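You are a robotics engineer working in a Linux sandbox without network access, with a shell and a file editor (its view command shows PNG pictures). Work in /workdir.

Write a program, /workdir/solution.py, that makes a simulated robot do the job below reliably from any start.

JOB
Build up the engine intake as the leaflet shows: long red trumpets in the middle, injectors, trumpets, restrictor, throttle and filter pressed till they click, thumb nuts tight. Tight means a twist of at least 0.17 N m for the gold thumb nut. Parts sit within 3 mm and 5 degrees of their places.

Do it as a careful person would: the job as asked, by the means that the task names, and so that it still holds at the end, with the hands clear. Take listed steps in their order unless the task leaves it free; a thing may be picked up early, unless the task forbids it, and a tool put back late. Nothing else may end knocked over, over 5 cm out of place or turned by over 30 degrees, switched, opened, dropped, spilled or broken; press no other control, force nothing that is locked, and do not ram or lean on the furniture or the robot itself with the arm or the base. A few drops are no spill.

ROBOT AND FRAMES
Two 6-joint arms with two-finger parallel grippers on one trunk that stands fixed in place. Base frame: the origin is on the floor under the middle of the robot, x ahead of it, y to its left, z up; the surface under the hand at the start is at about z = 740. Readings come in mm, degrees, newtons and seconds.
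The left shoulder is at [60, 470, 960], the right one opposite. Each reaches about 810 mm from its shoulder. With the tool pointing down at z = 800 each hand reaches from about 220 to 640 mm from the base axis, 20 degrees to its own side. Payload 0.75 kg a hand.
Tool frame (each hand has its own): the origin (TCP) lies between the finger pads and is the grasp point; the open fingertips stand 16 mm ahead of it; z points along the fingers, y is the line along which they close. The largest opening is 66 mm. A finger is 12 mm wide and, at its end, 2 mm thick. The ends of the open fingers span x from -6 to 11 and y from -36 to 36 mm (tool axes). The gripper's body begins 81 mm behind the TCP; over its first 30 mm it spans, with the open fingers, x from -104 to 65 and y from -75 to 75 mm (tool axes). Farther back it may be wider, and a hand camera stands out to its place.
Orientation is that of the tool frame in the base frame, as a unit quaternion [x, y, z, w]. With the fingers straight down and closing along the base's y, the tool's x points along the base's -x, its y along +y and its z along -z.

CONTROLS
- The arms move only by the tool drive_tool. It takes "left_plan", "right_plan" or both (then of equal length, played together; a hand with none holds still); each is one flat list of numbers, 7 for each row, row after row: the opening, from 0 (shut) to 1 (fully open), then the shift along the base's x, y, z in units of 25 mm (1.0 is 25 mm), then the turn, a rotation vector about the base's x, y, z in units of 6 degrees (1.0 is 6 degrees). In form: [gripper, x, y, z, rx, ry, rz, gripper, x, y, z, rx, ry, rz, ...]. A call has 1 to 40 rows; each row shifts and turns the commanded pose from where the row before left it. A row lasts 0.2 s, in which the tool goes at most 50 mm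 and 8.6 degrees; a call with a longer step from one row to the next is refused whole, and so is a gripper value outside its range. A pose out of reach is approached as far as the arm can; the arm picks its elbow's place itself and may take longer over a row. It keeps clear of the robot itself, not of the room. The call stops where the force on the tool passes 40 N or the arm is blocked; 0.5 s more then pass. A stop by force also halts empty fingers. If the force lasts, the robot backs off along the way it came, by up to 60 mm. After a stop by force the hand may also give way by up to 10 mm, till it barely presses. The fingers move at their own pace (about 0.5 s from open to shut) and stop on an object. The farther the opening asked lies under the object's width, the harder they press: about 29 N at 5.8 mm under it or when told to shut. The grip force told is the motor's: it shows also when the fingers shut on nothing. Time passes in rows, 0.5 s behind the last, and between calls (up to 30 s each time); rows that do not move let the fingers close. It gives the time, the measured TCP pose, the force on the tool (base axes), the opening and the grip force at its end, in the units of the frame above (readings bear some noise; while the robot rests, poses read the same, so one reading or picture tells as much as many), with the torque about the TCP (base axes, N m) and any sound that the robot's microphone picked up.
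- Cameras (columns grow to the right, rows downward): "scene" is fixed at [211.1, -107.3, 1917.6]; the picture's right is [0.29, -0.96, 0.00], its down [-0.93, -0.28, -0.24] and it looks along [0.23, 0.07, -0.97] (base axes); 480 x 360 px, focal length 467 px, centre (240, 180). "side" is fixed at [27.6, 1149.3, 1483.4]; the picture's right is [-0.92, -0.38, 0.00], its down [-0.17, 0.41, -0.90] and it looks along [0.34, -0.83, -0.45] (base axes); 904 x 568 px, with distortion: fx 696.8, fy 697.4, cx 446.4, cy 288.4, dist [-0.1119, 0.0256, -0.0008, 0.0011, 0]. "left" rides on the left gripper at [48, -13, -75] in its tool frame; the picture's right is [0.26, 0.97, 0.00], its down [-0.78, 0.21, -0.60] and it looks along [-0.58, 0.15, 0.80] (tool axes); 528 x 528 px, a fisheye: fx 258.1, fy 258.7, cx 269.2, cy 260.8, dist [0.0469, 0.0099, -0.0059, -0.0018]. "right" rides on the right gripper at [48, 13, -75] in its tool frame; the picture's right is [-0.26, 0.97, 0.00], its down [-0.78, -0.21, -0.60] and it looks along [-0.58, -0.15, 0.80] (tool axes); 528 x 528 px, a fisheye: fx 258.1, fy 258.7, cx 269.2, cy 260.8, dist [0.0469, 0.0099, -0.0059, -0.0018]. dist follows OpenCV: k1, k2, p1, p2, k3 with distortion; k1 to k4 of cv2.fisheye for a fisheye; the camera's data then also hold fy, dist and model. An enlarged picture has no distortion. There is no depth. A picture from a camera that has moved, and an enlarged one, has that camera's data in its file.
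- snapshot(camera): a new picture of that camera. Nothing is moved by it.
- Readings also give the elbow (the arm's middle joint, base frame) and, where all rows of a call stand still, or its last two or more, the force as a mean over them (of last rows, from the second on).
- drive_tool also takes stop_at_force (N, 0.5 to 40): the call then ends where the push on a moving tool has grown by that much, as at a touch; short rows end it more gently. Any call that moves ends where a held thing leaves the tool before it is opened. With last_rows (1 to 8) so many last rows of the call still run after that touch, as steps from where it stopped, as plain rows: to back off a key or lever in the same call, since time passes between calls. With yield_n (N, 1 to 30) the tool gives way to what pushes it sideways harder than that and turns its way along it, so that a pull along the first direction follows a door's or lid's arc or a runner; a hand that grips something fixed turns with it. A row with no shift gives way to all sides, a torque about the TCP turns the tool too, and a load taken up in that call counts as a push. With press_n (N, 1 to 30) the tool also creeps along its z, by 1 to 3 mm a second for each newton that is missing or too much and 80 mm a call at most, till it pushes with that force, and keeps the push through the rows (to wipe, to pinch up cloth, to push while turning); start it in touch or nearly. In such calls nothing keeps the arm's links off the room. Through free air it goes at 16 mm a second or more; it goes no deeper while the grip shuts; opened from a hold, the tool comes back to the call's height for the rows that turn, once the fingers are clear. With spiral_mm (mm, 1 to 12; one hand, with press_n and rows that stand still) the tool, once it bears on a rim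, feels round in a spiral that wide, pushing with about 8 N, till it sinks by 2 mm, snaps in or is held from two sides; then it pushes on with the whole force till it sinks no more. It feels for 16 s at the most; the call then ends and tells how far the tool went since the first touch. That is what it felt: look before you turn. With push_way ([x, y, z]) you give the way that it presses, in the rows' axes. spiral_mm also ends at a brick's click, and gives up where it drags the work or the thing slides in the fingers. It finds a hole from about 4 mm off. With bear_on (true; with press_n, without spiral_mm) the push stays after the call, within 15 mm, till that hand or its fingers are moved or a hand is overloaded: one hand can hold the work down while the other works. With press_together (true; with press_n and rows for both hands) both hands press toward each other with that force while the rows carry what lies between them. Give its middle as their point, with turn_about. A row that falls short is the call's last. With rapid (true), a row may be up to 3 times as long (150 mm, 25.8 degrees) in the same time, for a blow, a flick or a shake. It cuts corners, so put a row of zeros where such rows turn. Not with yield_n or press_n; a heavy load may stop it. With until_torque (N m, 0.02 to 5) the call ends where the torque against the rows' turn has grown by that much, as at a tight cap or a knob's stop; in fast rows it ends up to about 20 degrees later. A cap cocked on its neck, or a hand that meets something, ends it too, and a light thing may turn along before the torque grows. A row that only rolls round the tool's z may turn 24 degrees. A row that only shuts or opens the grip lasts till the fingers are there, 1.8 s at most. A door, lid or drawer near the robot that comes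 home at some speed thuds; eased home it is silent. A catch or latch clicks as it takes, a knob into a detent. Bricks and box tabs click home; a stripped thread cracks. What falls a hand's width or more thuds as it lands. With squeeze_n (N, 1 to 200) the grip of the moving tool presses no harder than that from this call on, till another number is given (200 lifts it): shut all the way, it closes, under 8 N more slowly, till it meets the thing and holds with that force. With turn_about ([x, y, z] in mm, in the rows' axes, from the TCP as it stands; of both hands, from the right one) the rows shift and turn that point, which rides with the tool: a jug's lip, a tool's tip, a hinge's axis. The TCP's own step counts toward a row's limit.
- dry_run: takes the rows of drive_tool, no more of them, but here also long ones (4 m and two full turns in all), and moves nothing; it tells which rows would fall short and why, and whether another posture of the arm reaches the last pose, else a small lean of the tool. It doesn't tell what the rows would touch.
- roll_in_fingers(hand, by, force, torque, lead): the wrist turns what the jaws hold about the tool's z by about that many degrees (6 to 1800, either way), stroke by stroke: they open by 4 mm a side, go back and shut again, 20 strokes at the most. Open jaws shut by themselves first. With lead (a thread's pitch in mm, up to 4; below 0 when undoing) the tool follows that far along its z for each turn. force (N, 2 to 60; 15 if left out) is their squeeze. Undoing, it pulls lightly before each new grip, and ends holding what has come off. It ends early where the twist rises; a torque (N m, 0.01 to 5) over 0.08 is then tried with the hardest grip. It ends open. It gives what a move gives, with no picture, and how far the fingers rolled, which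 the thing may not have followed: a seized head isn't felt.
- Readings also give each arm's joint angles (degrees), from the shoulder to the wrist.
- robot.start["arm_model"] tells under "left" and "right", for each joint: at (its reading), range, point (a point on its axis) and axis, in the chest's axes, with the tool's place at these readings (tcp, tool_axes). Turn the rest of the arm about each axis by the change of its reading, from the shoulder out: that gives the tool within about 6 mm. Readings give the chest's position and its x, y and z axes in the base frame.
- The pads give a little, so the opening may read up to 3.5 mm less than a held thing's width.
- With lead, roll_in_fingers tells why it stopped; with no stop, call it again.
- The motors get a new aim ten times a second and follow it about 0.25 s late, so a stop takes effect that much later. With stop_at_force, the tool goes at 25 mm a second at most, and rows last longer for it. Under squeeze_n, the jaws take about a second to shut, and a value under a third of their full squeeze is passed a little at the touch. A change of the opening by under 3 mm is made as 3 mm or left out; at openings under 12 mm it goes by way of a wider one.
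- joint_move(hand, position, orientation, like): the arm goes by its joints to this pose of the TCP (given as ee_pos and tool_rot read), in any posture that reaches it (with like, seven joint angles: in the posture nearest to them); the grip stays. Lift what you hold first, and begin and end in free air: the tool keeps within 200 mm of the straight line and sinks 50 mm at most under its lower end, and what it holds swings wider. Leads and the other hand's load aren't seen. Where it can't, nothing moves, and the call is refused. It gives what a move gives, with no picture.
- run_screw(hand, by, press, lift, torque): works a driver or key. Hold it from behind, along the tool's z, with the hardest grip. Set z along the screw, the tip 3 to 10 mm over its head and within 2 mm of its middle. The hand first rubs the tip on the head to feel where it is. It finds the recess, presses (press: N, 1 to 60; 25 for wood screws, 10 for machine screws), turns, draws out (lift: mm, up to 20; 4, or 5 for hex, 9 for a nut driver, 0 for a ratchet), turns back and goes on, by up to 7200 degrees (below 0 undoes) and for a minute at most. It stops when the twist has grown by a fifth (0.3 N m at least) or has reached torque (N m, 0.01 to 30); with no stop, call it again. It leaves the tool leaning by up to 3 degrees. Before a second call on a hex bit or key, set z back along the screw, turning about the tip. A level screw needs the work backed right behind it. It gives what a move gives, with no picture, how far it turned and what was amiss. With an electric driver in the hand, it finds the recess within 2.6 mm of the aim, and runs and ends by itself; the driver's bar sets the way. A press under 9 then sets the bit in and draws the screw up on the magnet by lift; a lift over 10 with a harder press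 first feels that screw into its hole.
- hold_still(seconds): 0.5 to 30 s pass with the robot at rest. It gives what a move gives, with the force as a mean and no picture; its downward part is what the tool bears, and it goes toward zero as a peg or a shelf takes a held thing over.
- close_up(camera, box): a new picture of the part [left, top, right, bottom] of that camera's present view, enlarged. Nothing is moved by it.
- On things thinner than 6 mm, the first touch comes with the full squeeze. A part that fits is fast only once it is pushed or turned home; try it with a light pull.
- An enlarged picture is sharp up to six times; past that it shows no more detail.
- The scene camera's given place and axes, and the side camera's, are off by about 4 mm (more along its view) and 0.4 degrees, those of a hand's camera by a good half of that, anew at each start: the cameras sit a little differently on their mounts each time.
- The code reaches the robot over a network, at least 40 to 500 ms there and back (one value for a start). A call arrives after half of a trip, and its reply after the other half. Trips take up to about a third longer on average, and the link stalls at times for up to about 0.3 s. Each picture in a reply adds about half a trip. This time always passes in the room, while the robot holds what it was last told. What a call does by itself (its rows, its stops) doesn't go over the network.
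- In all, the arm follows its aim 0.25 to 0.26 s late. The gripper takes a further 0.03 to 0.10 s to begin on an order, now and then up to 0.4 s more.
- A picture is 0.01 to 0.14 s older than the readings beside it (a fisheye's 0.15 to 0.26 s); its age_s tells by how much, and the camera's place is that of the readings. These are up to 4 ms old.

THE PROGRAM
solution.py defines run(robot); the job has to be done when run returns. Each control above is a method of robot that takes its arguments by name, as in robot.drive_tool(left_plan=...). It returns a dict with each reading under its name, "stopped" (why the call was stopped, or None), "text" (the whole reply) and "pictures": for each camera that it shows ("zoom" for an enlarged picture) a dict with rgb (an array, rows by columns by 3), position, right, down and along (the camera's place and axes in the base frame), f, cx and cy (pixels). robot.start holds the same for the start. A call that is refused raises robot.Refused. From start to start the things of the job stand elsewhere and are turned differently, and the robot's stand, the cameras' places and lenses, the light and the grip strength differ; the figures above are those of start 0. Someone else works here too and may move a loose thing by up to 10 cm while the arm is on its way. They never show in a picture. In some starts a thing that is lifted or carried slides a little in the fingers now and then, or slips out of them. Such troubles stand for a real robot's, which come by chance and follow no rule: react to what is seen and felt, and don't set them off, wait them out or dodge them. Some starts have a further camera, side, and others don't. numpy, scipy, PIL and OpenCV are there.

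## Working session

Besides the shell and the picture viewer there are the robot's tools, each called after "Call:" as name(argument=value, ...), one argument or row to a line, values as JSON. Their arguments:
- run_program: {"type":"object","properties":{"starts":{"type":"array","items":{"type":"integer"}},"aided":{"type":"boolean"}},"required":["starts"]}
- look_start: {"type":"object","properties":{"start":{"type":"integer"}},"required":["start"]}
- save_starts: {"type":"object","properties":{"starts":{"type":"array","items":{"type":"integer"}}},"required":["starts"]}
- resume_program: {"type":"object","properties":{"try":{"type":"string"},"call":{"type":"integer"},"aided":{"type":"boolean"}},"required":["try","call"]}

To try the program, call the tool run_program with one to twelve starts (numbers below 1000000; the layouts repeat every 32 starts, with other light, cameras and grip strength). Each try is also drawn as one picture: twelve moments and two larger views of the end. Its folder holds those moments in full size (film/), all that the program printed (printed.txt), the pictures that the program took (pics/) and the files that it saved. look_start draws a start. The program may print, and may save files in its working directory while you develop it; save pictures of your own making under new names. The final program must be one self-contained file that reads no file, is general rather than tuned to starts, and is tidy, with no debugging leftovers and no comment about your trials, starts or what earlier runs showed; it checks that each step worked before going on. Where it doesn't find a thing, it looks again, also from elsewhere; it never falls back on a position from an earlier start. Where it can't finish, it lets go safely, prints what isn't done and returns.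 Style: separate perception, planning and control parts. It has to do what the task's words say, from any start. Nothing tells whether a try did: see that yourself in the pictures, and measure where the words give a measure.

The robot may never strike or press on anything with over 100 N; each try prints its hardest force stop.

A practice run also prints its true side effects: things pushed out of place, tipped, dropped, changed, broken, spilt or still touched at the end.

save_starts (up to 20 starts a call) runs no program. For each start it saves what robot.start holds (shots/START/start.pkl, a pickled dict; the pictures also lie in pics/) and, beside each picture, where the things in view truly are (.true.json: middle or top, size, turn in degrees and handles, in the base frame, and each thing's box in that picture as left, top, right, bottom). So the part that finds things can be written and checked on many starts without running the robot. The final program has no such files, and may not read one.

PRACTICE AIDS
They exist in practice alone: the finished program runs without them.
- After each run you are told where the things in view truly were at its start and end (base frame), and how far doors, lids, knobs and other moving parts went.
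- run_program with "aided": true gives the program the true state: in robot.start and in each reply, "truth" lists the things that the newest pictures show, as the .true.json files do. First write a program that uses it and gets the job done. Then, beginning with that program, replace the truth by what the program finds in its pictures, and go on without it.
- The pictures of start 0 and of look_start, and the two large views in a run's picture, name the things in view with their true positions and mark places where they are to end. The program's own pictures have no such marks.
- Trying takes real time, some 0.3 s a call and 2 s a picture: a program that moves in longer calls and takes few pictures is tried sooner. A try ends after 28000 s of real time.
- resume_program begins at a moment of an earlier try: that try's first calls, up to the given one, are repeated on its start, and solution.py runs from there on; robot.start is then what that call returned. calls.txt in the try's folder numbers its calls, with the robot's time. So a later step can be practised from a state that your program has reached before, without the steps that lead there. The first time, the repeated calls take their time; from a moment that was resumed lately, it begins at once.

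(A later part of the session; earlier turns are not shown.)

```bash
cd /workdir && ls && wc -l src/*.py dev/*.py && cat src/a_head.py src/b_solids.py
```

```text
dev
mk.sh
pics
runs
shots
solution.py
src
src_v1
start0
tmp
    97 src/a_head.py
   162 src/b_solids.py
   116 src/c_things.py
    69 src/cc_robot.py
   226 src/d_vision.py
   116 src/e_survey.py
   236 src/f_plan.py
   206 src/g_arm.py
   230 src/h_job.py
    25 dev/an.py
    27 dev/b1.py
    47 dev/bundle.py
    42 dev/cam.py
    30 dev/e1.py
    18 dev/e2.py
    14 dev/e3.py
    32 dev/e4.py
    25 dev/e5.py
    38 dev/exp_base.py
    24 dev/fl.py
    80 dev/hooks.py
    37 dev/k1.py
    12 dev/k2.py
    34 dev/kin.py
    19 dev/m1.py
     7 dev/m2.py
    15 dev/mos.py
    25 dev/p1.py
     9 dev/p2.py
    19 dev/prof.py
    18 dev/s1.py
    11 dev/sh.py
    21 dev/t1.py
    23 dev/t10.py
    34 dev/t11.py
    25 dev/t12.py
    12 dev/t13.py
    27 dev/t14.py
    16 dev/t15.py
    24 dev/t2.py
    25 dev/t3.py
    34 dev/t4.py
    11 dev/t5.py
    21 dev/t6.py
    23 dev/t7.py
    12 dev/t8.py
     5 dev/t9.py
    13 dev/vis.py
    19 dev/x1.py
    18 dev/x2.py
    20 dev/x3.py
    19 dev/x4.py
    20 dev/x5.py
    26 dev/x6.py
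     9 dev/x7.py
    38 dev/xlib.py
  2561 total
"""Builds up the engine intake on its jig with two soft arms.

The file has five parts: geometry, the shapes of the things, perception, planning and
control; the job itself comes last. Lengths are in mm and angles in radians unless a name
says otherwise. A pose is a 4 x 4 matrix.
"""
import itertools

import cv2
import numpy as np
from scipy.spatial import ConvexHull
from scipy.spatial.transform import Rotation

# ======================================================================================
# Geometry
# ======================================================================================
DEG = np.pi / 180
UP = np.array([0.0, 0.0, 1.0])


def rot_y(a):
    c, s = np.cos(a), np.sin(a)
    return np.array([[c, 0, s], [0, 1, 0], [-s, 0, c]])


def rot_z(a):
    c, s = np.cos(a), np.sin(a)
    return np.array([[c, -s, 0], [s, c, 0], [0, 0, 1]])


def rot_of(vector):
    return cv2.Rodrigues(np.asarray(vector, float))[0]


def rotvec(R):
    return Rotation.from_matrix(R).as_rotvec()


def pose(R=np.eye(3), p=(0, 0, 0)):
    T = np.eye(4)
    T[:3, :3], T[:3, 3] = R, p
    return T


def upright(x, y, z, yaw=0.0):
    return pose(rot_z(yaw), (x, y, z))


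def inv(T):
    return pose(T[:3, :3].T, -T[:3, :3].T @ T[:3, 3])


def apply(T, points):
    return np.asarray(points, float) @ T[:3, :3].T + T[:3, 3]


def shifted(T, by):
    return pose(T[:3, :3], T[:3, 3] + by)


def nudge(twist):
    """The pose of a small shift (first three numbers) and turn (last three)."""
    return pose(rot_of(twist[3:]), twist[:3])


def twist_of(T):
    return np.r_[T[:3, 3], rotvec(T[:3, :3])]


def yaw_of(T):
    return np.arctan2(T[1, 0] - T[0, 1], T[0, 0] + T[1, 1])


def tilt_of(T):
    return np.arccos(np.clip(T[2, 2], -1, 1))


def wrap(angle, period=2 * np.pi):
    return (angle + period / 2) % period - period / 2


def length(v):
    return np.linalg.norm(v, axis=-1)


def spread(shift, turn_deg):
    """Six standard deviations from those of a shift (mm) and of a turn (degrees)."""
    return np.r_[np.broadcast_to(shift, 3), np.broadcast_to(turn_deg, 3) * DEG]




def between(A, B, step, turn_step=7.5 * DEG):
    """Evenly spaced poses on the straight way from A to B, without A."""
    shift, turn = B[:3, 3] - A[:3, 3], rotvec(B[:3, :3] @ A[:3, :3].T)
    count = int(max(length(shift) / step, length(turn) / turn_step)) + 1
    return [pose(rot_of(turn * t) @ A[:3, :3], A[:3, 3] + shift * t) for t in np.arange(1, count + 1) / count]
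# ======================================================================================
# Shapes
# ======================================================================================
def line_samples(a, b, step):
    a, b = np.asarray(a, float), np.asarray(b, float)
    n = max(1, int(length(b - a) / step))
    t = (np.arange(n) + 0.5) / n
    return a + t[:, None] * (b - a), np.tile((b - a) / length(b - a), (n, 1))


def ring_samples(x, y, z, radius, step):
    n = max(12, int(2 * np.pi * radius / step))
    a = np.arange(n) * 2 * np.pi / n
    return (np.c_[x + radius * np.cos(a), y + radius * np.sin(a), np.full(n, z)],
            np.c_[-np.sin(a), np.cos(a), np.zeros(n)])


class Round:
    """A turned solid. Its outer wall and its bore are lists of (radius, height) going up;
    rings are its circular edges that show well."""

    def __init__(self, wall, bore=None, rings=(), at=(0, 0), outline=True):
        self.wall = np.array(wall, float)
        self.bore = None if bore is None else np.array(bore, float)
        self.rings, self.at, self.outline = rings, np.array(at, float), outline
        reach = self.wall[:, 0].max()
        self.low = np.r_[self.at - reach, self.wall[0, 1]]
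        self.high = np.r_[self.at + reach, self.wall[-1, 1]]

    def distance(self, P):
        """Roughly how far points lie outside the solid (negative inside)."""
        r, z = length(P[..., :2] - self.at), P[..., 2]
        side = r - np.interp(z, self.wall[:, 1], self.wall[:, 0])
        if self.bore is not None:
            side = np.maximum(side, np.interp(z, self.bore[:, 1], self.bore[:, 0]) - r)
        return box_distance(side, np.maximum(self.low[2] - z, z - self.high[2]))

    def edges(self, eye, step):
        found = [ring_samples(*self.at, z, r, step) for r, z in self.rings]
        away = eye[:2] - self.at
        for (r0, z0), (r1, z1) in zip(self.wall, self.wall[1:]) if self.outline else ():
            if z1 - z0 < 2:
                continue
            graze = (r0 + (r1 - r0) * (eye[2] - z0) / (z1 - z0)) / max(length(away), 1e-6)
            for sign in (-1, 1) if abs(graze) < 0.95 else ():
                a = np.arctan2(away[1], away[0]) + sign * np.arccos(graze)
                out = np.array([np.cos(a), np.sin(a)])
                found.append(line_samples([*(self.at + r0 * out), z0], [*(self.at + r1 * out), z1], step))
        return found


class Knurl(Round):
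    """A round solid with a hole and a fluted rim; the flutes show only in a fine picture."""

    def __init__(self, radius, depth, flutes, hole, z0, z1):
        super().__init__(cylinder(radius, z0, z1), cylinder(hole, z0, z1), [(hole, z1)], outline=False)
        self.radius, self.depth, self.flutes = radius, depth, flutes

    def distance(self, P):
        return super().distance(P) + self.depth * (length(P[..., :2]) > self.radius / 2)

    def edges(self, eye, step):
        depth, count = (self.depth, 7 * self.flutes) if step < 1.4 else (0.0, int(2 * np.pi * self.radius / step))
        a = np.linspace(0, 2 * np.pi, count, endpoint=False)
        rim = lambda a: (self.radius + depth * np.cos(self.flutes * a))[:, None] * np.c_[np.cos(a), np.sin(a)]
        along = np.c_[rim(a + 1e-3) - rim(a), np.zeros(len(a))]
        return super().edges(eye, step) + [(np.c_[rim(a), np.full(len(a), z)], along / length(along)[:, None])
                                           for z in self.wall[:, 1]]


class Slab:
    """A prism over a convex outline (counter-clockwise), with round holes (x, y, radius).
    levels are the heights at which the outline shows as an edge."""

    def __init__(self, outline, z0, z1, holes=(), levels=None, sparse=1.0):
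        self.outline, self.holes, self.sparse = np.array(outline, float), holes, sparse
        self.levels = (z1,) if levels is None else levels
        along = np.roll(self.outline, -1, 0) - self.outline
        self.normals = np.c_[along[:, 1], -along[:, 0]] / length(along)[:, None]
        self.offsets = (self.normals * self.outline).sum(1)
        self.low, self.high = np.r_[self.outline.min(0), z0], np.r_[self.outline.max(0), z1]

    def distance(self, P):
        side = (P[..., :2] @ self.normals.T - self.offsets).max(-1)
        for x, y, r in self.holes:
            side = np.maximum(side, r - length(P[..., :2] - (x, y)))
        return box_distance(side, np.maximum(self.low[2] - P[..., 2], P[..., 2] - self.high[2]))

    def edges(self, eye, step):
        found = [ring_samples(x, y, self.high[2], r, step) for x, y, r in self.holes]
        for z in self.levels:
            for a, b in zip(self.outline, np.roll(self.outline, -1, 0)):
                found.append(line_samples([*a, z], [*b, z], step * self.sparse))
        return found


class Hull:
    """The convex hull of corners; lines are the pairs of corners that show as edges."""

    def __init__(self, corners, lines=(), sparse=1.0):
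        self.corners, self.lines, self.sparse = np.array(corners, float), lines, sparse
        self.planes = np.unique(ConvexHull(self.corners).equations.round(6), axis=0)
        self.low, self.high = self.corners.min(0), self.corners.max(0)

    def distance(self, P):
        return (P @ self.planes[:, :3].T + self.planes[:, 3]).max(-1)

    def edges(self, eye, step):
        return [line_samples(self.corners[a], self.corners[b], step * self.sparse) for a, b in self.lines]


class Laid:
    """A solid at a pose of its own within a thing."""

    def __init__(self, solid, T):
        self.solid, self.T = solid, T
        corners = apply(T, [solid.low, solid.high])
        self.low, self.high = corners.min(0), corners.max(0)

    def distance(self, P):
        return self.solid.distance(apply(inv(self.T), P))

    def edges(self, eye, step):
        return [(apply(self.T, points), tangents @ self.T[:3, :3].T)
                for points, tangents in self.solid.edges(apply(inv(self.T), eye), step)]


def box_distance(a, b):
    return np.hypot(np.maximum(a, 0), np.maximum(b, 0)) + np.minimum(np.maximum(a, b), 0)


def rectangle(x0, x1, y0, y1):
    return [(x0, y0), (x1, y0), (x1, y1), (x0, y1)]


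def clipped(half_x, half_y, cut_x, cut_y):
    """A rectangle about the origin with its corners cut off."""
    half = [(half_x, cut_y - half_y), (half_x, half_y - cut_y), (half_x - cut_x, half_y), (cut_x - half_x, half_y)]
    return half + [(-x, -y) for x, y in half]


def cylinder(radius, z0, z1):
    return [(radius, z0), (radius, z1)]


class Body:
    """Solids at a pose."""

    def __init__(self, solids, T):
        self.solids, self.T = solids, T

    def distance(self, points, within):
        """How far points lie outside the body; `within` for all that lie farther."""
        P = apply(inv(self.T), points)
        least = np.full(P.shape[:-1], float(within))
        for solid in self.solids:
            near = ((P > solid.low - within) & (P < solid.high + within)).all(-1)
            if near.any():
                least[near] = np.minimum(least[near], solid.distance(P[near]))
        return least
```

```bash
cd /workdir && cat src/c_things.py src/cc_robot.py
```

```text
class Kind:
    """What is known about a sort of thing. Its frame lies in the middle of its foot, turned as it
    is on the finished intake. period is the turn after which it looks the same (0 if round);
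    face is the height of the edges that show best from above; paint, if it has a colour, is the
    range of its hue (degrees) and its least saturation."""

    def __init__(self, name, solids, count, face, paint=None, period=0.0):
        self.name, self.solids, self.count = name, solids, count
        self.face, self.paint, self.period = face, paint, period
        self.low = np.min([s.low for s in solids], 0)
        self.high = np.max([s.high for s in solids], 0)
        self.height = self.high[2]


def board(half_width, run, rise):
    corners = [(x, y, z) for x, z in ((0, 2), (run, rise), (run, 0)) for y in (-half_width, half_width)]
    return Hull(corners, [(0, 1), (0, 2), (1, 3), (2, 3)], sparse=2)


def trumpet(height):
    wall = [(18.3, 0), (18.3, 7.5), (21, 7.5), (21, 10.5), (19, 12.5), (19, height - 14), (21.5, height - 6),
            (26, height - 2), (26, height)]
    bore = [(16, 0), (16, height - 14), (19.5, height - 4), (23.5, height)]
    return [Round(wall, bore, [(26, height - 0.5), (21, 7.5)])]


TABLE_Z = 740.0
CYLINDERS_Y = (-105, -35, 35, 105)
STUDS_Y = (-70, 70)
FRONT_X = -78.0
PLATE_Z, BOSS_Z, DECK_Z, FRONT_TIP_Z, REAR_TIP_Z = 13.9, 25.9, 55.9, 90.3, 130.3
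RACK_SLOTS_Y, RACK_FLOOR_Z = (-82.5, -27.5, 27.5, 82.5), 6.5
THROTTLE_SHAFT = pose(rot_of((np.pi / 2, 0, 0)), (0, 0, 20.4))

JIG = Kind("jig", [
    Slab(rectangle(-114, 50, -150, 150), 0, 7.4, levels=(), sparse=2),
    Slab(rectangle(-112.8, -99.2, -30, 30), 7, 8.2),
    Slab(rectangle(-94, 26, -128, 128), 7.4, PLATE_Z, sparse=2),
    Slab(clipped(44, 148, 5.3, 17.8), 47, DECK_Z, holes=[(0, y, 19) for y in CYLINDERS_Y], sparse=2),
    *[Round(cylinder(23, PLATE_Z, 47), cylinder(19, PLATE_Z, 47), at=(0, y), outline=False) for y in CYLINDERS_Y],
    *[Round([(11, PLATE_Z), (11, BOSS_Z - 1), (10, BOSS_Z)], [(5.3, PLATE_Z), (5.3, BOSS_Z - 0.8), (6, BOSS_Z)],
            [(11, PLATE_Z), (5.3, BOSS_Z - 0.8)], at=(FRONT_X, y)) for y in CYLINDERS_Y],
    *[Round(cylinder(2.85, PLATE_Z, FRONT_TIP_Z), at=(FRONT_X, y)) for y in STUDS_Y],
    *[Round(cylinder(2.85, DECK_Z, REAR_TIP_Z), at=(0, y)) for y in STUDS_Y],
], 1, DECK_Z, period=2 * np.pi)
LEAFLET = Kind("leaflet", [board(210, 149, 259)], 1, 2, period=2 * np.pi)
RACK = Kind("rack", [Slab(rectangle(-20, 20, -105, 105), 0, 17, sparse=1.5)], 1, 17, (20, 50, 0.3), np.pi)
INJECTOR = Kind("injector", [
    Round([(4.2, 0), (4.9, 0.9), (4.9, 11), (7.7, 11), (7.7, 23), (8, 23), (8, 40), (5.6, 44.5), (4.9, 44.5), (4.9, 51.3), (3.4, 52.8)],
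          rings=[(4.9, 0.9), (7.7, 11), (8, 23), (4.9, 51.3), (3.4, 52.8)]),
    Slab(rectangle(-15.4, -6, -6, 6), 29.4, 38, levels=(29.4,)),
    Laid(Slab(rectangle(30.3, 36.7, -4.3, 4.3), 0, 15.4), pose(rot_y(-np.pi / 2))),
], 4, 52.8, (105, 160, 0.5), 2 * np.pi)
PILLAR = Kind("pillar", [
    Round(cylinder(9, 0, 46), [(3.25, 0), (3.25, 45), (4.2, 46)], [(9, 45.3), (3.25, 45), (4.2, 46), (9, 0.7)]),
], 2, 45.3)
RAIL = Kind("fuel rail", [
    Slab(rectangle(-11, 11, -122, 122), 0, 18, holes=[(0, y, 3.5) for y in STUDS_Y], levels=(0, 18)),
    Slab(rectangle(-7, 7, -138, 138), 2, 16, levels=()),
], 1, 18, (250, 300, 0.35), np.pi)
NUT = Kind("thumb nut", [Knurl(11, 0.45, 18, 3.3, 3, 13), Round(cylinder(7, 0, 3), outline=False)], 4, 13, (34, 64, 0.5))
SHORT = Kind("short trumpet", trumpet(36), 2, 36, (195, 240, 0.45))
LONG = Kind("long trumpet", trumpet(50), 2, 50, (-16, 12, 0.6))
COVER = Kind("plenum cover", [
    Slab(clipped(41, 145, 5, 17), 0, 63, holes=[(0, y, 3.5) for y in STUDS_Y], sparse=2),
    Round(cylinder(23, 63, 76), cylinder(18.3, 63, 76), [(23, 76), (18.3, 76), (23, 63)]),
], 1, 63, period=np.pi)
RESTRICTOR = Kind("restrictor", [
    Round([(17.9, 0), (17.9, 10), (21.6, 10), (21.6, 14.8), (18.2, 16.5), (13, 36), (13, 42), (21.6, 47.6), (21.6, 60)],
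          [(14, 0), (10, 40), (18, 50), (18, 59), (19, 60)], [(21.6, 59.4), (19, 60), (21.6, 47.6), (21.6, 11)]),
], 1, 60, (12, 34, 0.7))
THROTTLE = Kind("throttle", [
    Round([(17.9, 0), (17.9, 10), (22.9, 10), (22.9, 29.5), (22, 30.4), (17.9, 30.4), (17.9, 39.3), (17.2, 40)],
          cylinder(14.9, 0, 40), [(17.9, 39.3), (14.9, 39.4), (22.9, 29.5), (22.9, 10.8)]),
    Laid(Round(cylinder(8, 23, 27.1), rings=[(8, 23), (8, 27.1)]), THROTTLE_SHAFT),
    Laid(Round(cylinder(2.4, -25, 23), rings=[(2.4, -25)]), THROTTLE_SHAFT),
], 1, 40, period=2 * np.pi)
FILTER = Kind("air filter", [
    Round([(28, 0), (28, 12), (27, 12), (22.7, 52), (24, 52), (24, 60), (12, 63)], rings=[(28, 0.5), (28, 12), (24, 60)]),
], 1, 60)


class Thing(Body):
    """A thing in the room."""

    def __init__(self, kind, T):
        super().__init__(kind.solids, T)
        self.kind = kind
        self.seat = None


class Seat:
    """Where a part belongs on the jig, how far above that it first meets what takes it, and the
    kind of the part that takes it if that isn't the jig."""

    def __init__(self, kind, x, y, z, depth, host=None):
        self.kind, self.T, self.depth, self.host = kind, pose(p=(x, y, z)), depth, host


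CLICKING = (INJECTOR, SHORT, LONG, RESTRICTOR, THROTTLE, FILTER)
LEAFLET_STEPS = (
    ("injectors", [Seat(INJECTOR, FRONT_X, y, 15.5, 10.5) for y in CYLINDERS_Y]),
    ("rail pillars", [Seat(PILLAR, FRONT_X, y, PLATE_Z, FRONT_TIP_Z - PLATE_Z) for y in STUDS_Y]),
    ("fuel rail", [Seat(RAIL, FRONT_X, 0, 60, FRONT_TIP_Z - 60)]),
    ("nuts on the rail", [Seat(NUT, FRONT_X, y, 78, FRONT_TIP_Z - 78) for y in STUDS_Y]),
    ("trumpets", [Seat(LONG if abs(y) < 70 else SHORT, 0, y, 48.4, 7.5) for y in CYLINDERS_Y]),
    ("plenum cover", [Seat(COVER, 0, 0, DECK_Z, REAR_TIP_Z - DECK_Z)]),
    ("nuts on the cover", [Seat(NUT, 0, y, 119, REAR_TIP_Z - 119) for y in STUDS_Y]),
    ("restrictor", [Seat(RESTRICTOR, 0, 0, 122, 10, COVER)]),
    ("throttle", [Seat(THROTTLE, 0, 0, 172, 10, RESTRICTOR)]),
    ("air filter", [Seat(FILTER, 0, 0, 202.4, 9.6, THROTTLE)]),
)




# ======================================================================================
# The robot's build
# ======================================================================================
UPPER_ARM, ELBOW_OFFSET, FOREARM, WRIST_TO_TCP = 305.94, 11.31 * DEG, 300.0, 199.7
FULL_OPENING = 66.0
PINCH = np.array([2.0, 0.0, 10.0])   # the point between the fingertips that holds a thing


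def tool_pose(q):
    """The tool's pose, seen from the shoulder, at the six joint angles."""
    waist = rot_z(q[0])
    forearm = waist @ rot_y(q[1] + q[2])
    R = forearm @ rot_z(q[3]) @ rot_y(q[4]) @ rot_z(q[5])
    return pose(R, (waist @ rot_y(q[1] + ELBOW_OFFSET))[:, 2] * UPPER_ARM + forearm[:, 2] * FOREARM + R[:, 2] * WRIST_TO_TCP)


def joint_angles(T):
    """The joint angles for a tool pose seen from the shoulder; the arm is straight if that is too far."""
    wrist = T[:3, 3] - T[:3, 2] * WRIST_TO_TCP
    bend = np.arccos(np.clip((wrist @ wrist - UPPER_ARM ** 2 - FOREARM ** 2) / (2 * UPPER_ARM * FOREARM), -1, 1))
    waist = np.arctan2(wrist[1], wrist[0])
    pitch = np.arctan2(np.hypot(*wrist[:2]), wrist[2]) - np.arctan2(FOREARM * np.sin(bend), UPPER_ARM + FOREARM * np.cos(bend))
    M = (rot_z(waist) @ rot_y(pitch + bend)).T @ T[:3, :3]
    return np.array([waist, pitch - ELBOW_OFFSET, bend + ELBOW_OFFSET, np.arctan2(M[1, 2], M[0, 2]),
                     np.arccos(np.clip(M[2, 2], -1, 1)), np.arctan2(M[2, 1], -M[2, 0])])


def hand_pose(point, heading, lean):
    """The pose of a tool that pinches at a point with level jaws, leaning by `lean` from straight
    down so that the fingers point toward `heading`."""
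    R = rot_z(heading) @ rot_y(np.pi - lean)
    return pose(R, point - R @ PINCH)


def heading_of(T):
    return np.arctan2(-T[0, 1], T[1, 1])


def lean_of(T):
    return np.arctan2(-T[2, 0], -T[2, 2])


def finger_section(back):
    """A finger's extent in x, and in y from its pad, `back` mm behind its tip."""
    return (np.interp(back, (0, 68, 88), (-3.5, -29, -21)), np.interp(back, (0, 68, 88), (7.5, 27, 21)),
            0.1 * back, min(2 + 0.5 * back, 28))


def fingers(T, opening):
    """The two fingers of a tool at T as a body."""
    corners = np.array([(x, y + opening / 2, 16.0 - back) for back in (0, 52, 68, 88)
                        for x in finger_section(back)[:2] for y in finger_section(back)[2:]])
    return Body([Hull(corners), Hull(corners * (1, -1, 1))], T)


def hand_balls(opening, camera):
    """Balls (x, y, z, radius) in the tool frame that cover the hand."""
    balls = []
    for back in (1, 3, 5.5, 8.5, 12, 16, 21, 27, 34, 42, 52, 64, 78):
        x0, x1, y0, y1 = finger_section(back)
        r = (y1 - y0) / 2
        for x in np.linspace(x0 + 0.8 * r, x1 - 0.8 * r, 5):
            balls += [(x, side * (opening / 2 + y0 + r), 16 - back, r) for side in (-1, 1)]
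    balls += [(x, y, -87, 16) for x in (-8, 8) for y in np.linspace(-64, 64, 11)]
    balls += [(x, 0, z, 30) for x, z in ((-12, -115), (-5, -145), (0, -175), (0, -205))]
    balls += [(x, y, z, 17) for x, z in ((-50, -122), (-72, -120), (-95, -110), (-98, -122)) for y in (-9, 9)]
    return np.array(balls + [(*(camera + (4.6, 0, -6.4)), 14), (32, camera[1], -85, 8)])
```

```bash
cd /workdir && cat src/d_vision.py src/e_survey.py
```

```text
# ======================================================================================
# Perception: pictures and the fitting of shapes to their edges
# ======================================================================================
class View:
    """A picture with its lens; T is the camera's pose."""

    def __init__(self, rgb, T, focal, centre, fisheye=None):
        self.rgb, self.T, self.fisheye = rgb, T, fisheye
        self.focal, self.centre = np.array(focal, float), np.array(centre, float)
        self.size = np.array(rgb.shape[1::-1])
        self._slopes, self._fields = None, {}

    @classmethod
    def of(cls, picture):
        """The view of a picture as the robot gives it."""
        axes = Rotation.from_matrix(np.c_[picture["right"], picture["down"], picture["along"]]).as_matrix()
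        fisheye = np.array(picture["dist"]) if picture.get("model") == "fisheye" else None
        centre = np.array([picture["cx"], picture["cy"]]) - (0.5 if fisheye is None else 0.0)
        return cls(picture["rgb"], pose(axes, picture["position"]), (picture["f"], picture.get("fy", picture["f"])), centre, fisheye)

    def shrunk(self, factor):
        size = np.round(self.size * factor).astype(int)
        scale = size / self.size
        return View(cv2.resize(self.rgb, tuple(size), interpolation=cv2.INTER_AREA), self.T, self.focal * scale,
                    (self.centre + 0.5) * scale - 0.5, self.fisheye)

    def matrix(self):
        return np.array([[self.focal[0], 0, self.centre[0]], [0, self.focal[1], self.centre[1]], [0, 0, 1]])

    def pixels(self, P):
        """Where points in the camera's frame show."""
        if self.fisheye is None:
            return P[..., :2] / np.maximum(P[..., 2:], 1e-3) * self.focal + self.centre
        r = length(P[..., :2]) + 1e-9
        angle = np.minimum(np.arctan2(r, P[..., 2]), 1.4)
        bent = angle * np.polyval(np.r_[self.fisheye[::-1], 1], angle ** 2)
        return P[..., :2] * (bent / r)[..., None] * self.focal + self.centre

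    def project(self, points):
        return self.pixels(apply(inv(self.T), points))

    def contains(self, uv, margin=5):
        inside = ((uv > margin) & (uv < self.size - 1 - margin)).all(-1)
        if self.fisheye is not None:
            inside &= length((uv - self.centre) / self.focal) < 1.11
        return inside

    def slopes(self):
        """The gradient of the light along u and along v, and the gain that makes it a contrast."""
        if self._slopes is None:
            light = cv2.GaussianBlur(((self.rgb.astype(np.float32) + 6) / 128) ** 2.2, (0, 0), 0.8)
            level = cv2.GaussianBlur(light.mean(2), (0, 0), 3.0)[..., None]
            grey = light.mean(2, keepdims=True)
            light = grey + 1.4 * (light - grey)
            self._slopes = [cv2.Scharr(light, cv2.CV_32F, 1 - k, k) / 32 for k in (0, 1)] + [58 * level ** -0.7]
        return self._slopes

    def field(self, blur):
        """Edge strength (0 to 1) times exp(2i * the direction of the edge's normal)."""
        if 0 not in self._fields:
            du, dv, gain = self.slopes()
            du, dv = du * gain, dv * gain
            uu, vv, uv = (du * du).mean(2), (dv * dv).mean(2), (du * dv).mean(2)
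            self._fields[0] = np.dstack([uu - vv, 2 * uv]) / (uu + vv + EDGE_CONTRAST ** 2)[..., None]
        if blur not in self._fields:
            self._fields[blur] = cv2.GaussianBlur(self._fields[0], (0, 0), blur)
        return self._fields[blur].view(np.complex64)[..., 0]


EDGE_CONTRAST = 3.0
SIGHT_STEPS = np.r_[0.8, 1.6, np.arange(2.5, 30, 1.6), np.arange(30, 200, 3.0)]


def unhidden(points, eye, bodies):
    """Which points can be seen from the eye."""
    rays = eye - points
    far = length(rays)
    way = points[:, None] + (rays / far[:, None])[:, None] * np.minimum(SIGHT_STEPS, far[:, None] - 5)[..., None]
    seen = np.ones(len(points), bool)
    for body in bodies:
        if seen.any():
            seen[seen] = body.distance(way[seen], 0.0).min(1) > -0.25
    return seen


class Fit:
    """A shape fitted to a picture. T is its pose, support the share of its edges that lie on
    edges of the picture, and info the inverse covariance of T in the frame of the search."""

    def __init__(self, T, support=0.0, count=0, info=np.zeros((6, 6)), twist=np.zeros(6)):
        self.T, self.support, self.count, self.info, self.twist = T, support, count, info, twist


class EdgeFitter:
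    """Finds the pose of solids near a guess. The pose may differ from the guess by a twist in
    the frame `pivot`, with the standard deviations `sigma`."""

    def __init__(self, view, solids, guess, sigma, pivot=None, hiders=(), riders=(), step=None, keep=None):
        self.view, self.solids, self.guess, self.sigma = view, solids, guess, np.maximum(sigma, 1e-6)
        self.pivot = guess if pivot is None else pivot
        self.hiders, self.riders, self.keep = list(hiders), riders, keep
        self.step = step or 3.5 * length(view.T[:3, 3] - guess[:3, 3]) / view.focal[0]

    def pose_at(self, twist):
        return self.pivot @ nudge(twist) @ inv(self.pivot) @ self.guess

    def sample(self, twist):
        """Picks the edge points that show at this twist; tells whether there are enough."""
        T, eye = self.pose_at(twist), self.view.T[:3, 3]
        found = [e for solid in self.solids for e in solid.edges(apply(inv(T), eye), self.step)]
        points, tangents = (np.vstack(part) for part in zip(*found))
        world = apply(T, points)
        shown = self.view.contains(self.view.project(world))
        if self.keep is not None:
            shown &= self.keep(world)
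        carried = [Body(body.solids, T @ inv(self.guess) @ body.T) for body in self.riders]
        shown[shown] = unhidden(world[shown], eye, self.hiders + [Body(self.solids, T)] + carried)
        self.points, self.tangents = points[shown], tangents[shown]
        return len(self.points) >= 8

    def image(self, twist):
        """The pixels of the edge points, their normals, and the pixels' change per sigma."""
        to_camera = inv(self.view.T)
        local = apply(inv(self.pivot) @ self.guess, self.points)
        at = lambda t, P: self.view.pixels(apply(to_camera @ self.pivot @ nudge(t), P))
        uv = at(twist, local)
        along = at(twist, local + 0.1 * self.tangents @ (inv(self.pivot) @ self.guess)[:3, :3].T) - uv
        normals = np.c_[along[:, 1], -along[:, 0]] / (length(along)[:, None] + 1e-9)
        change = np.stack([(at(twist + 1e-3 * s, local) - uv) * 1e3 for s in np.diag(self.sigma)], -1)
        return uv, normals, change

    def candidates(self, twist, reach, blur, count):
        """The best-scoring twists on a grid; reach is in pixels, or None for the whole prior."""
        uv, normals, change = self.image(twist)
        thin = np.linspace(0, len(uv) - 1, min(len(uv), 260)).astype(int)
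        uv, normals, change = uv[thin], normals[thin], change[thin]
        across = np.einsum("nk,nkj->nj", normals, change)
        ways = np.linalg.svd(across, full_matrices=False)[2]
        gains = ((across @ ways.T) ** 4).mean(0) ** 0.25
        spans = 2.6 * gains if reach is None else np.minimum(2.6 * gains, reach)
        while np.prod(2 * np.floor(spans / (1.4 * blur) + 0.4) + 1) > 16000:
            blur = round(blur * 1.25, 1)
        ticks = [np.arange(-n, n + 1) * 1.4 * blur / g for n, g in zip(np.floor(spans / (1.4 * blur) + 0.4), gains + 1e-9)]
        grid = np.stack(np.meshgrid(*ticks), -1).reshape(-1, 6) @ ways
        grid = grid[length(grid + twist / self.sigma) < max(3.4, length(twist / self.sigma) + 0.1)]
        u, v = (np.clip((uv[:, k] + 0.5 + grid @ change[:, k].T).astype(int), 0, self.view.size[k] - 1) for k in (0, 1))
        turn = ((normals[:, 0] - 1j * normals[:, 1]) ** 2).astype(np.complex64)
        score = (self.view.field(blur)[v, u] @ turn).real / len(uv)
        score *= np.exp(-0.012 * ((grid + twist / self.sigma) ** 2).sum(1))
        best = []
        for _ in range(count):
            k = score.argmax()
            if np.isfinite(score[k]):
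                best.append(twist + grid[k] * self.sigma)
                score[length((grid - grid[k]) @ ways.T * gains) < 2.5 * blur] = -np.inf
        return best, blur

    def offsets(self, uv, normals, window):
        """For each point the distance along its normal to the likeliest edge, and its weight."""
        t = np.arange(-2.5 * window - 1, 2.5 * window + 1.01, 0.5)
        where = (uv[:, None] + t[:, None] * normals[:, None]).astype(np.float32)
        du, dv, gain = (cv2.remap(s, where, None, cv2.INTER_CUBIC) for s in self.view.slopes())
        across = length(du * normals[:, None, :1] + dv * normals[:, None, 1:]) / np.sqrt(3)
        along = length(du * normals[:, None, 1:] - dv * normals[:, None, :1]) / np.sqrt(3)
        middle = across[:, 1:-1]
        peak = (middle >= across[:, :-2]) & (middle > across[:, 2:]) & (middle > 1.8 * along[:, 1:-1])
        contrast = np.abs(middle * gain[:, 1:-1])
        strength = peak * contrast ** 2 / (contrast ** 2 + EDGE_CONTRAST ** 2)
        k = (strength * contrast ** 0.3 * np.exp(-0.5 * (t[1:-1] / window) ** 2)).argmax(1)
        rows = np.arange(len(uv))
        a, b, c = (across[rows, k + j] for j in range(3))
        return t[k + 1] + 0.25 * np.clip((a - c) / np.minimum(a - 2 * b + c, -1e-6), -1, 1), strength[rows, k]

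    def polish(self, twist, windows):
        for window in windows:
            uv, normals, change = self.image(twist)
            gap, strength = self.offsets(uv, normals, window)
            J = np.einsum("nk,nkj->nj", normals, change)
            now, move = twist / self.sigma, np.zeros(6)
            for _ in range(3):
                miss = gap - J @ move
                weight = strength / (1 + (miss / (0.6 * window)) ** 2) ** 2
                weight *= min(0.5, 120 / len(uv)) / window ** 2
                info = J.T @ (weight[:, None] * J)
                move = np.linalg.solve(info + np.eye(6), J.T @ (weight * gap) - now)
            twist = twist + move * self.sigma
        support = np.mean(strength * np.exp(-0.5 * (miss / 0.8) ** 2))
        return Fit(self.pose_at(twist), support, len(uv), info / np.outer(self.sigma, self.sigma), twist)

    def run(self, tries=4):
        if not self.sample(np.zeros(6)):
            return Fit(self.guess)
        merit = lambda fit: fit.support * np.exp(-0.012 * length(fit.twist / self.sigma) ** 2)
        starts, first_blur = self.candidates(np.zeros(6), None, 1.5, tries)
        fits = []
        for twist in starts:
            blur = first_blur
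            if not self.sample(twist):
                continue
            while blur > 1.5:
                (twist,), blur = self.candidates(twist, 1.3 * blur, max(1.5, round(blur / 2, 1)), 1)
            fits.append(self.polish(twist, (2.0, 1.5, 1.0)))
        if not fits or not self.sample(max(fits, key=merit).twist):
            return Fit(self.guess)
        best = self.polish(max(fits, key=merit).twist, (1.0,))
        if tries > 1:
            _, ways = np.linalg.eigh(best.info * np.outer(self.sigma, self.sigma))
            across = np.einsum("nk,nkj->nj", *self.image(best.twist)[1:])
            for way in ways.T:
                size = 4.0 / (np.abs(across @ way).max() + 1e-9)
                for step in (-size, size) if size < 2.5 else ():
                    best = max(best, self.polish(best.twist + step * way * self.sigma, (2.0, 1.5, 1.0)), key=merit)
        return self.polish(best.twist, (1.0, 0.8)) if self.sample(best.twist) else Fit(self.guess)


def best_turn(view, thing, hiders):
    """The pose of a thing with a round body, turned about its axis to where its other solids fit best."""
    body, *details = thing.solids
    scores = []
    for turn in np.arange(-180, 180, 4) * DEG:
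        fitter = EdgeFitter(view, details, thing.T @ upright(0, 0, 0, turn), np.zeros(6), hiders=[Body([body], thing.T), *hiders], step=1.0)
        if fitter.sample(np.zeros(6)):
            uv, normals, _ = fitter.image(np.zeros(6))
            u, v = np.round(uv).astype(int).T
            scores.append(((view.field(1.5)[v, u] @ (normals[:, 0] - 1j * normals[:, 1]) ** 2).real / np.sqrt(len(uv)), turn))
    return thing.T @ upright(0, 0, 0, max(scores, default=(0, 0))[1])


# ======================================================================================
# Perception: the table as the scene camera shows it
# ======================================================================================
WORK_AREA = np.array([[200.0, -600.0], [820.0, 600.0]])
LOOKING_DOWN = np.array([[0.0, -1.0, 0.0], [-1.0, 0.0, 0.0], [0.0, 0.0, -1.0]])


def painted(rgb, paint):
    """Which pixels have a hue in the given range and at least the given saturation."""
    hue, saturation, _ = cv2.split(cv2.cvtColor(rgb.astype(np.float32) / 255, cv2.COLOR_RGB2HSV))
    return ((hue - paint[0]) % 360 <= paint[1] - paint[0]) & (saturation >= paint[2])


def plan_view(tiles, mm_per_pixel=0.8):
    """Joins enlarged pictures of one camera into a picture that looks straight down."""
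    T = pose(LOOKING_DOWN, tiles[0].T[:3, 3])
    focal = (T[2, 3] - TABLE_Z) / mm_per_pixel
    spanned = apply(inv(T), [(*corner, TABLE_Z + z) for corner in WORK_AREA for z in (0, 80)])
    spanned = spanned[:, :2] / spanned[:, 2:] * focal
    width, height = np.ptp(spanned, axis=0).astype(int) // 2 * 2
    view = View(np.zeros((height, width, 3), np.uint8), T, (focal, focal), -spanned.min(0))
    for tile in tiles:
        warp = tile.matrix() @ tile.T[:3, :3].T @ LOOKING_DOWN @ np.linalg.inv(view.matrix())
        warped = lambda image, how: cv2.warpPerspective(image, warp, (width, height), flags=how | cv2.WARP_INVERSE_MAP)
        inside = warped(np.pad(np.ones(tile.size[::-1] - 4, np.uint8), 2), cv2.INTER_NEAREST) > 0
        view.rgb[inside] = warped(tile.rgb, cv2.INTER_CUBIC)[inside]
    return view


def bounding_corners(body):
    boxes = [np.array(list(itertools.product(*zip(s.low, s.high)))) for s in body.solids]
    return [apply(body.T, s.corners if isinstance(s, Hull) else box) for s, box in zip(body.solids, boxes)]


class Survey:
    """Finds things that stand on the table in a picture that looks straight down."""

    def __init__(self, view):
        self.view = view
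        self.field = view.field(2.0)[::2, ::2]
        self.colours = cv2.GaussianBlur(view.rgb, (0, 0), 0.8)[::2, ::2]
        red, green, blue = cv2.split(cv2.GaussianBlur(view.rgb, (0, 0), 1.2).astype(np.float32) + 1)
        greenness = (2 * green - red - blue) / (red + green + blue)
        self.greenness = greenness / np.median(greenness[green > 1])
        top = cv2.morphologyEx(np.uint8(self.greenness[::2, ::2] > 0.6), cv2.MORPH_OPEN, np.ones((9, 9), np.uint8))
        outline = max(cv2.findContours(top, cv2.RETR_EXTERNAL, cv2.CHAIN_APPROX_SIMPLE)[0], key=cv2.contourArea)
        self.table = cv2.fillConvexPoly(np.zeros_like(top), cv2.convexHull(outline), 1)

    def on_table(self, cell, height=0.0):
        """The point at a height above the table that shows in a cell."""
        ray = LOOKING_DOWN @ np.r_[(2 * np.array(cell) - self.view.centre) / self.view.focal, 1]
        return self.view.T[:3, 3] + ray * (self.view.T[2, 3] - TABLE_Z - height)

    def table_top(self):
        corners = np.array([self.on_table(cell)[:2] for cell in cv2.convexHull(cv2.findNonZero(self.table))[:, 0]])
        return Slab(corners[ConvexHull(corners).vertices], -1000, 3000)

    def clear_of(self, bodies):
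        """Which cells show the table and none of the bodies."""
        clear = self.table.copy()
        for body in bodies:
            for corners in bounding_corners(body):
                cv2.fillConvexPoly(clear, cv2.convexHull((self.view.project(corners) / 2).astype(np.int32)), 0)
        return clear

    def stencil(self, kind, yaw):
        """The edges of the kind's face, as they would show in the field, and the area within them."""
        below = upright(*self.view.T[:2, 3], TABLE_Z, yaw)
        points, tangents = (np.vstack(a) for a in zip(*[e for s in kind.solids for e in s.edges(1000 * UP, 1.4)]))
        level = np.abs(points[:, 2] - kind.face) < 1
        cells = np.round((self.view.project(apply(below, points[level])) - self.view.centre) / 2).astype(int)
        along = tangents[level] @ below[:3, :3].T @ LOOKING_DOWN
        half = np.abs(cells).max(0)
        edges, area = np.zeros(2 * half[::-1] + 1, np.complex64), np.zeros(2 * half[::-1] + 1, np.float32)
        np.add.at(edges, tuple((cells + half).T[::-1]), (along[:, 1] - 1j * along[:, 0]) ** 2 / len(cells))
        cv2.fillConvexPoly(area, cv2.convexHull((cells + half).astype(np.int32)), 1)
        return edges, area / area.sum()

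    def guesses(self, kind, known, most):
        """The poses at which the kind's face fits best."""
        slide = lambda image, stencil: cv2.filter2D(np.float32(image), -1, np.float32(stencil), borderType=cv2.BORDER_CONSTANT)
        yaws = np.arange(-90, 90, 3) * DEG if kind.period == np.pi else np.arange(-8, 9, 2) * DEG if kind is JIG else [0.0]
        colour = None if kind.paint is None else painted(self.colours, kind.paint)
        scores = []
        for yaw in yaws:
            edges, area = self.stencil(kind, yaw)
            score = slide(self.field.real, edges.real) + slide(self.field.imag, edges.imag)
            scores.append(score if colour is None else score * np.minimum(slide(colour, area) * 3, 1))
        score, turn = np.max(scores, 0) * self.clear_of(known), np.argmax(scores, 0)
        for _ in range(most):
            row, column = np.unravel_index(score.argmax(), score.shape)
            if score[row, column] < 0.08:
                break
            yield upright(*self.on_table((column, row), kind.face)[:2], TABLE_Z, yaws[turn[row, column]])
            cv2.circle(score, (int(column), int(row)), int(kind.high[0]), 0, -1)

    def find(self, kind, known, count):
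        """Up to `count` things of a kind that are not among the known ones."""
        sigma = spread((2, 2, 0.5), (0, 0, 1.5 if kind.high[1] > 100 else 0))
        fits = [EdgeFitter(self.view, kind.solids, guess, sigma, hiders=known).run(1)
                for guess in self.guesses(kind, known, count + 3)]
        fits.sort(key=lambda fit: -fit.support)
        self.trace = [round(float(f.support), 2) for f in fits]
        found = [Thing(kind, fit.T) for fit in fits[:count] if fit.support > 0.3]
        return [Thing(kind, best_turn(self.view, thing, [])) for thing in found] if kind is THROTTLE else found

    def find_leaflet(self, jig):
        """The leaflet is fitted to the border of the green table top, so that its print doesn't count."""
        grey = np.clip((self.greenness - 0.45) * 400, 0, 120) + 60
        view = View(np.dstack([grey] * 3).astype(np.uint8), self.view.T, self.view.focal, self.view.centre)
        shown = lambda points: (points[:, 0] < WORK_AREA[1, 0] - 10) & (points[:, 2] < TABLE_Z + 150)
        fit = EdgeFitter(view, LEAFLET.solids, jig.T @ pose(p=(150, 0, 0)), spread((35, 35, 0.5), (0, 0, 7)), keep=shown).run(6)
        self.trace = [round(float(fit.support), 2)]
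        return Thing(LEAFLET, fit.T)
```

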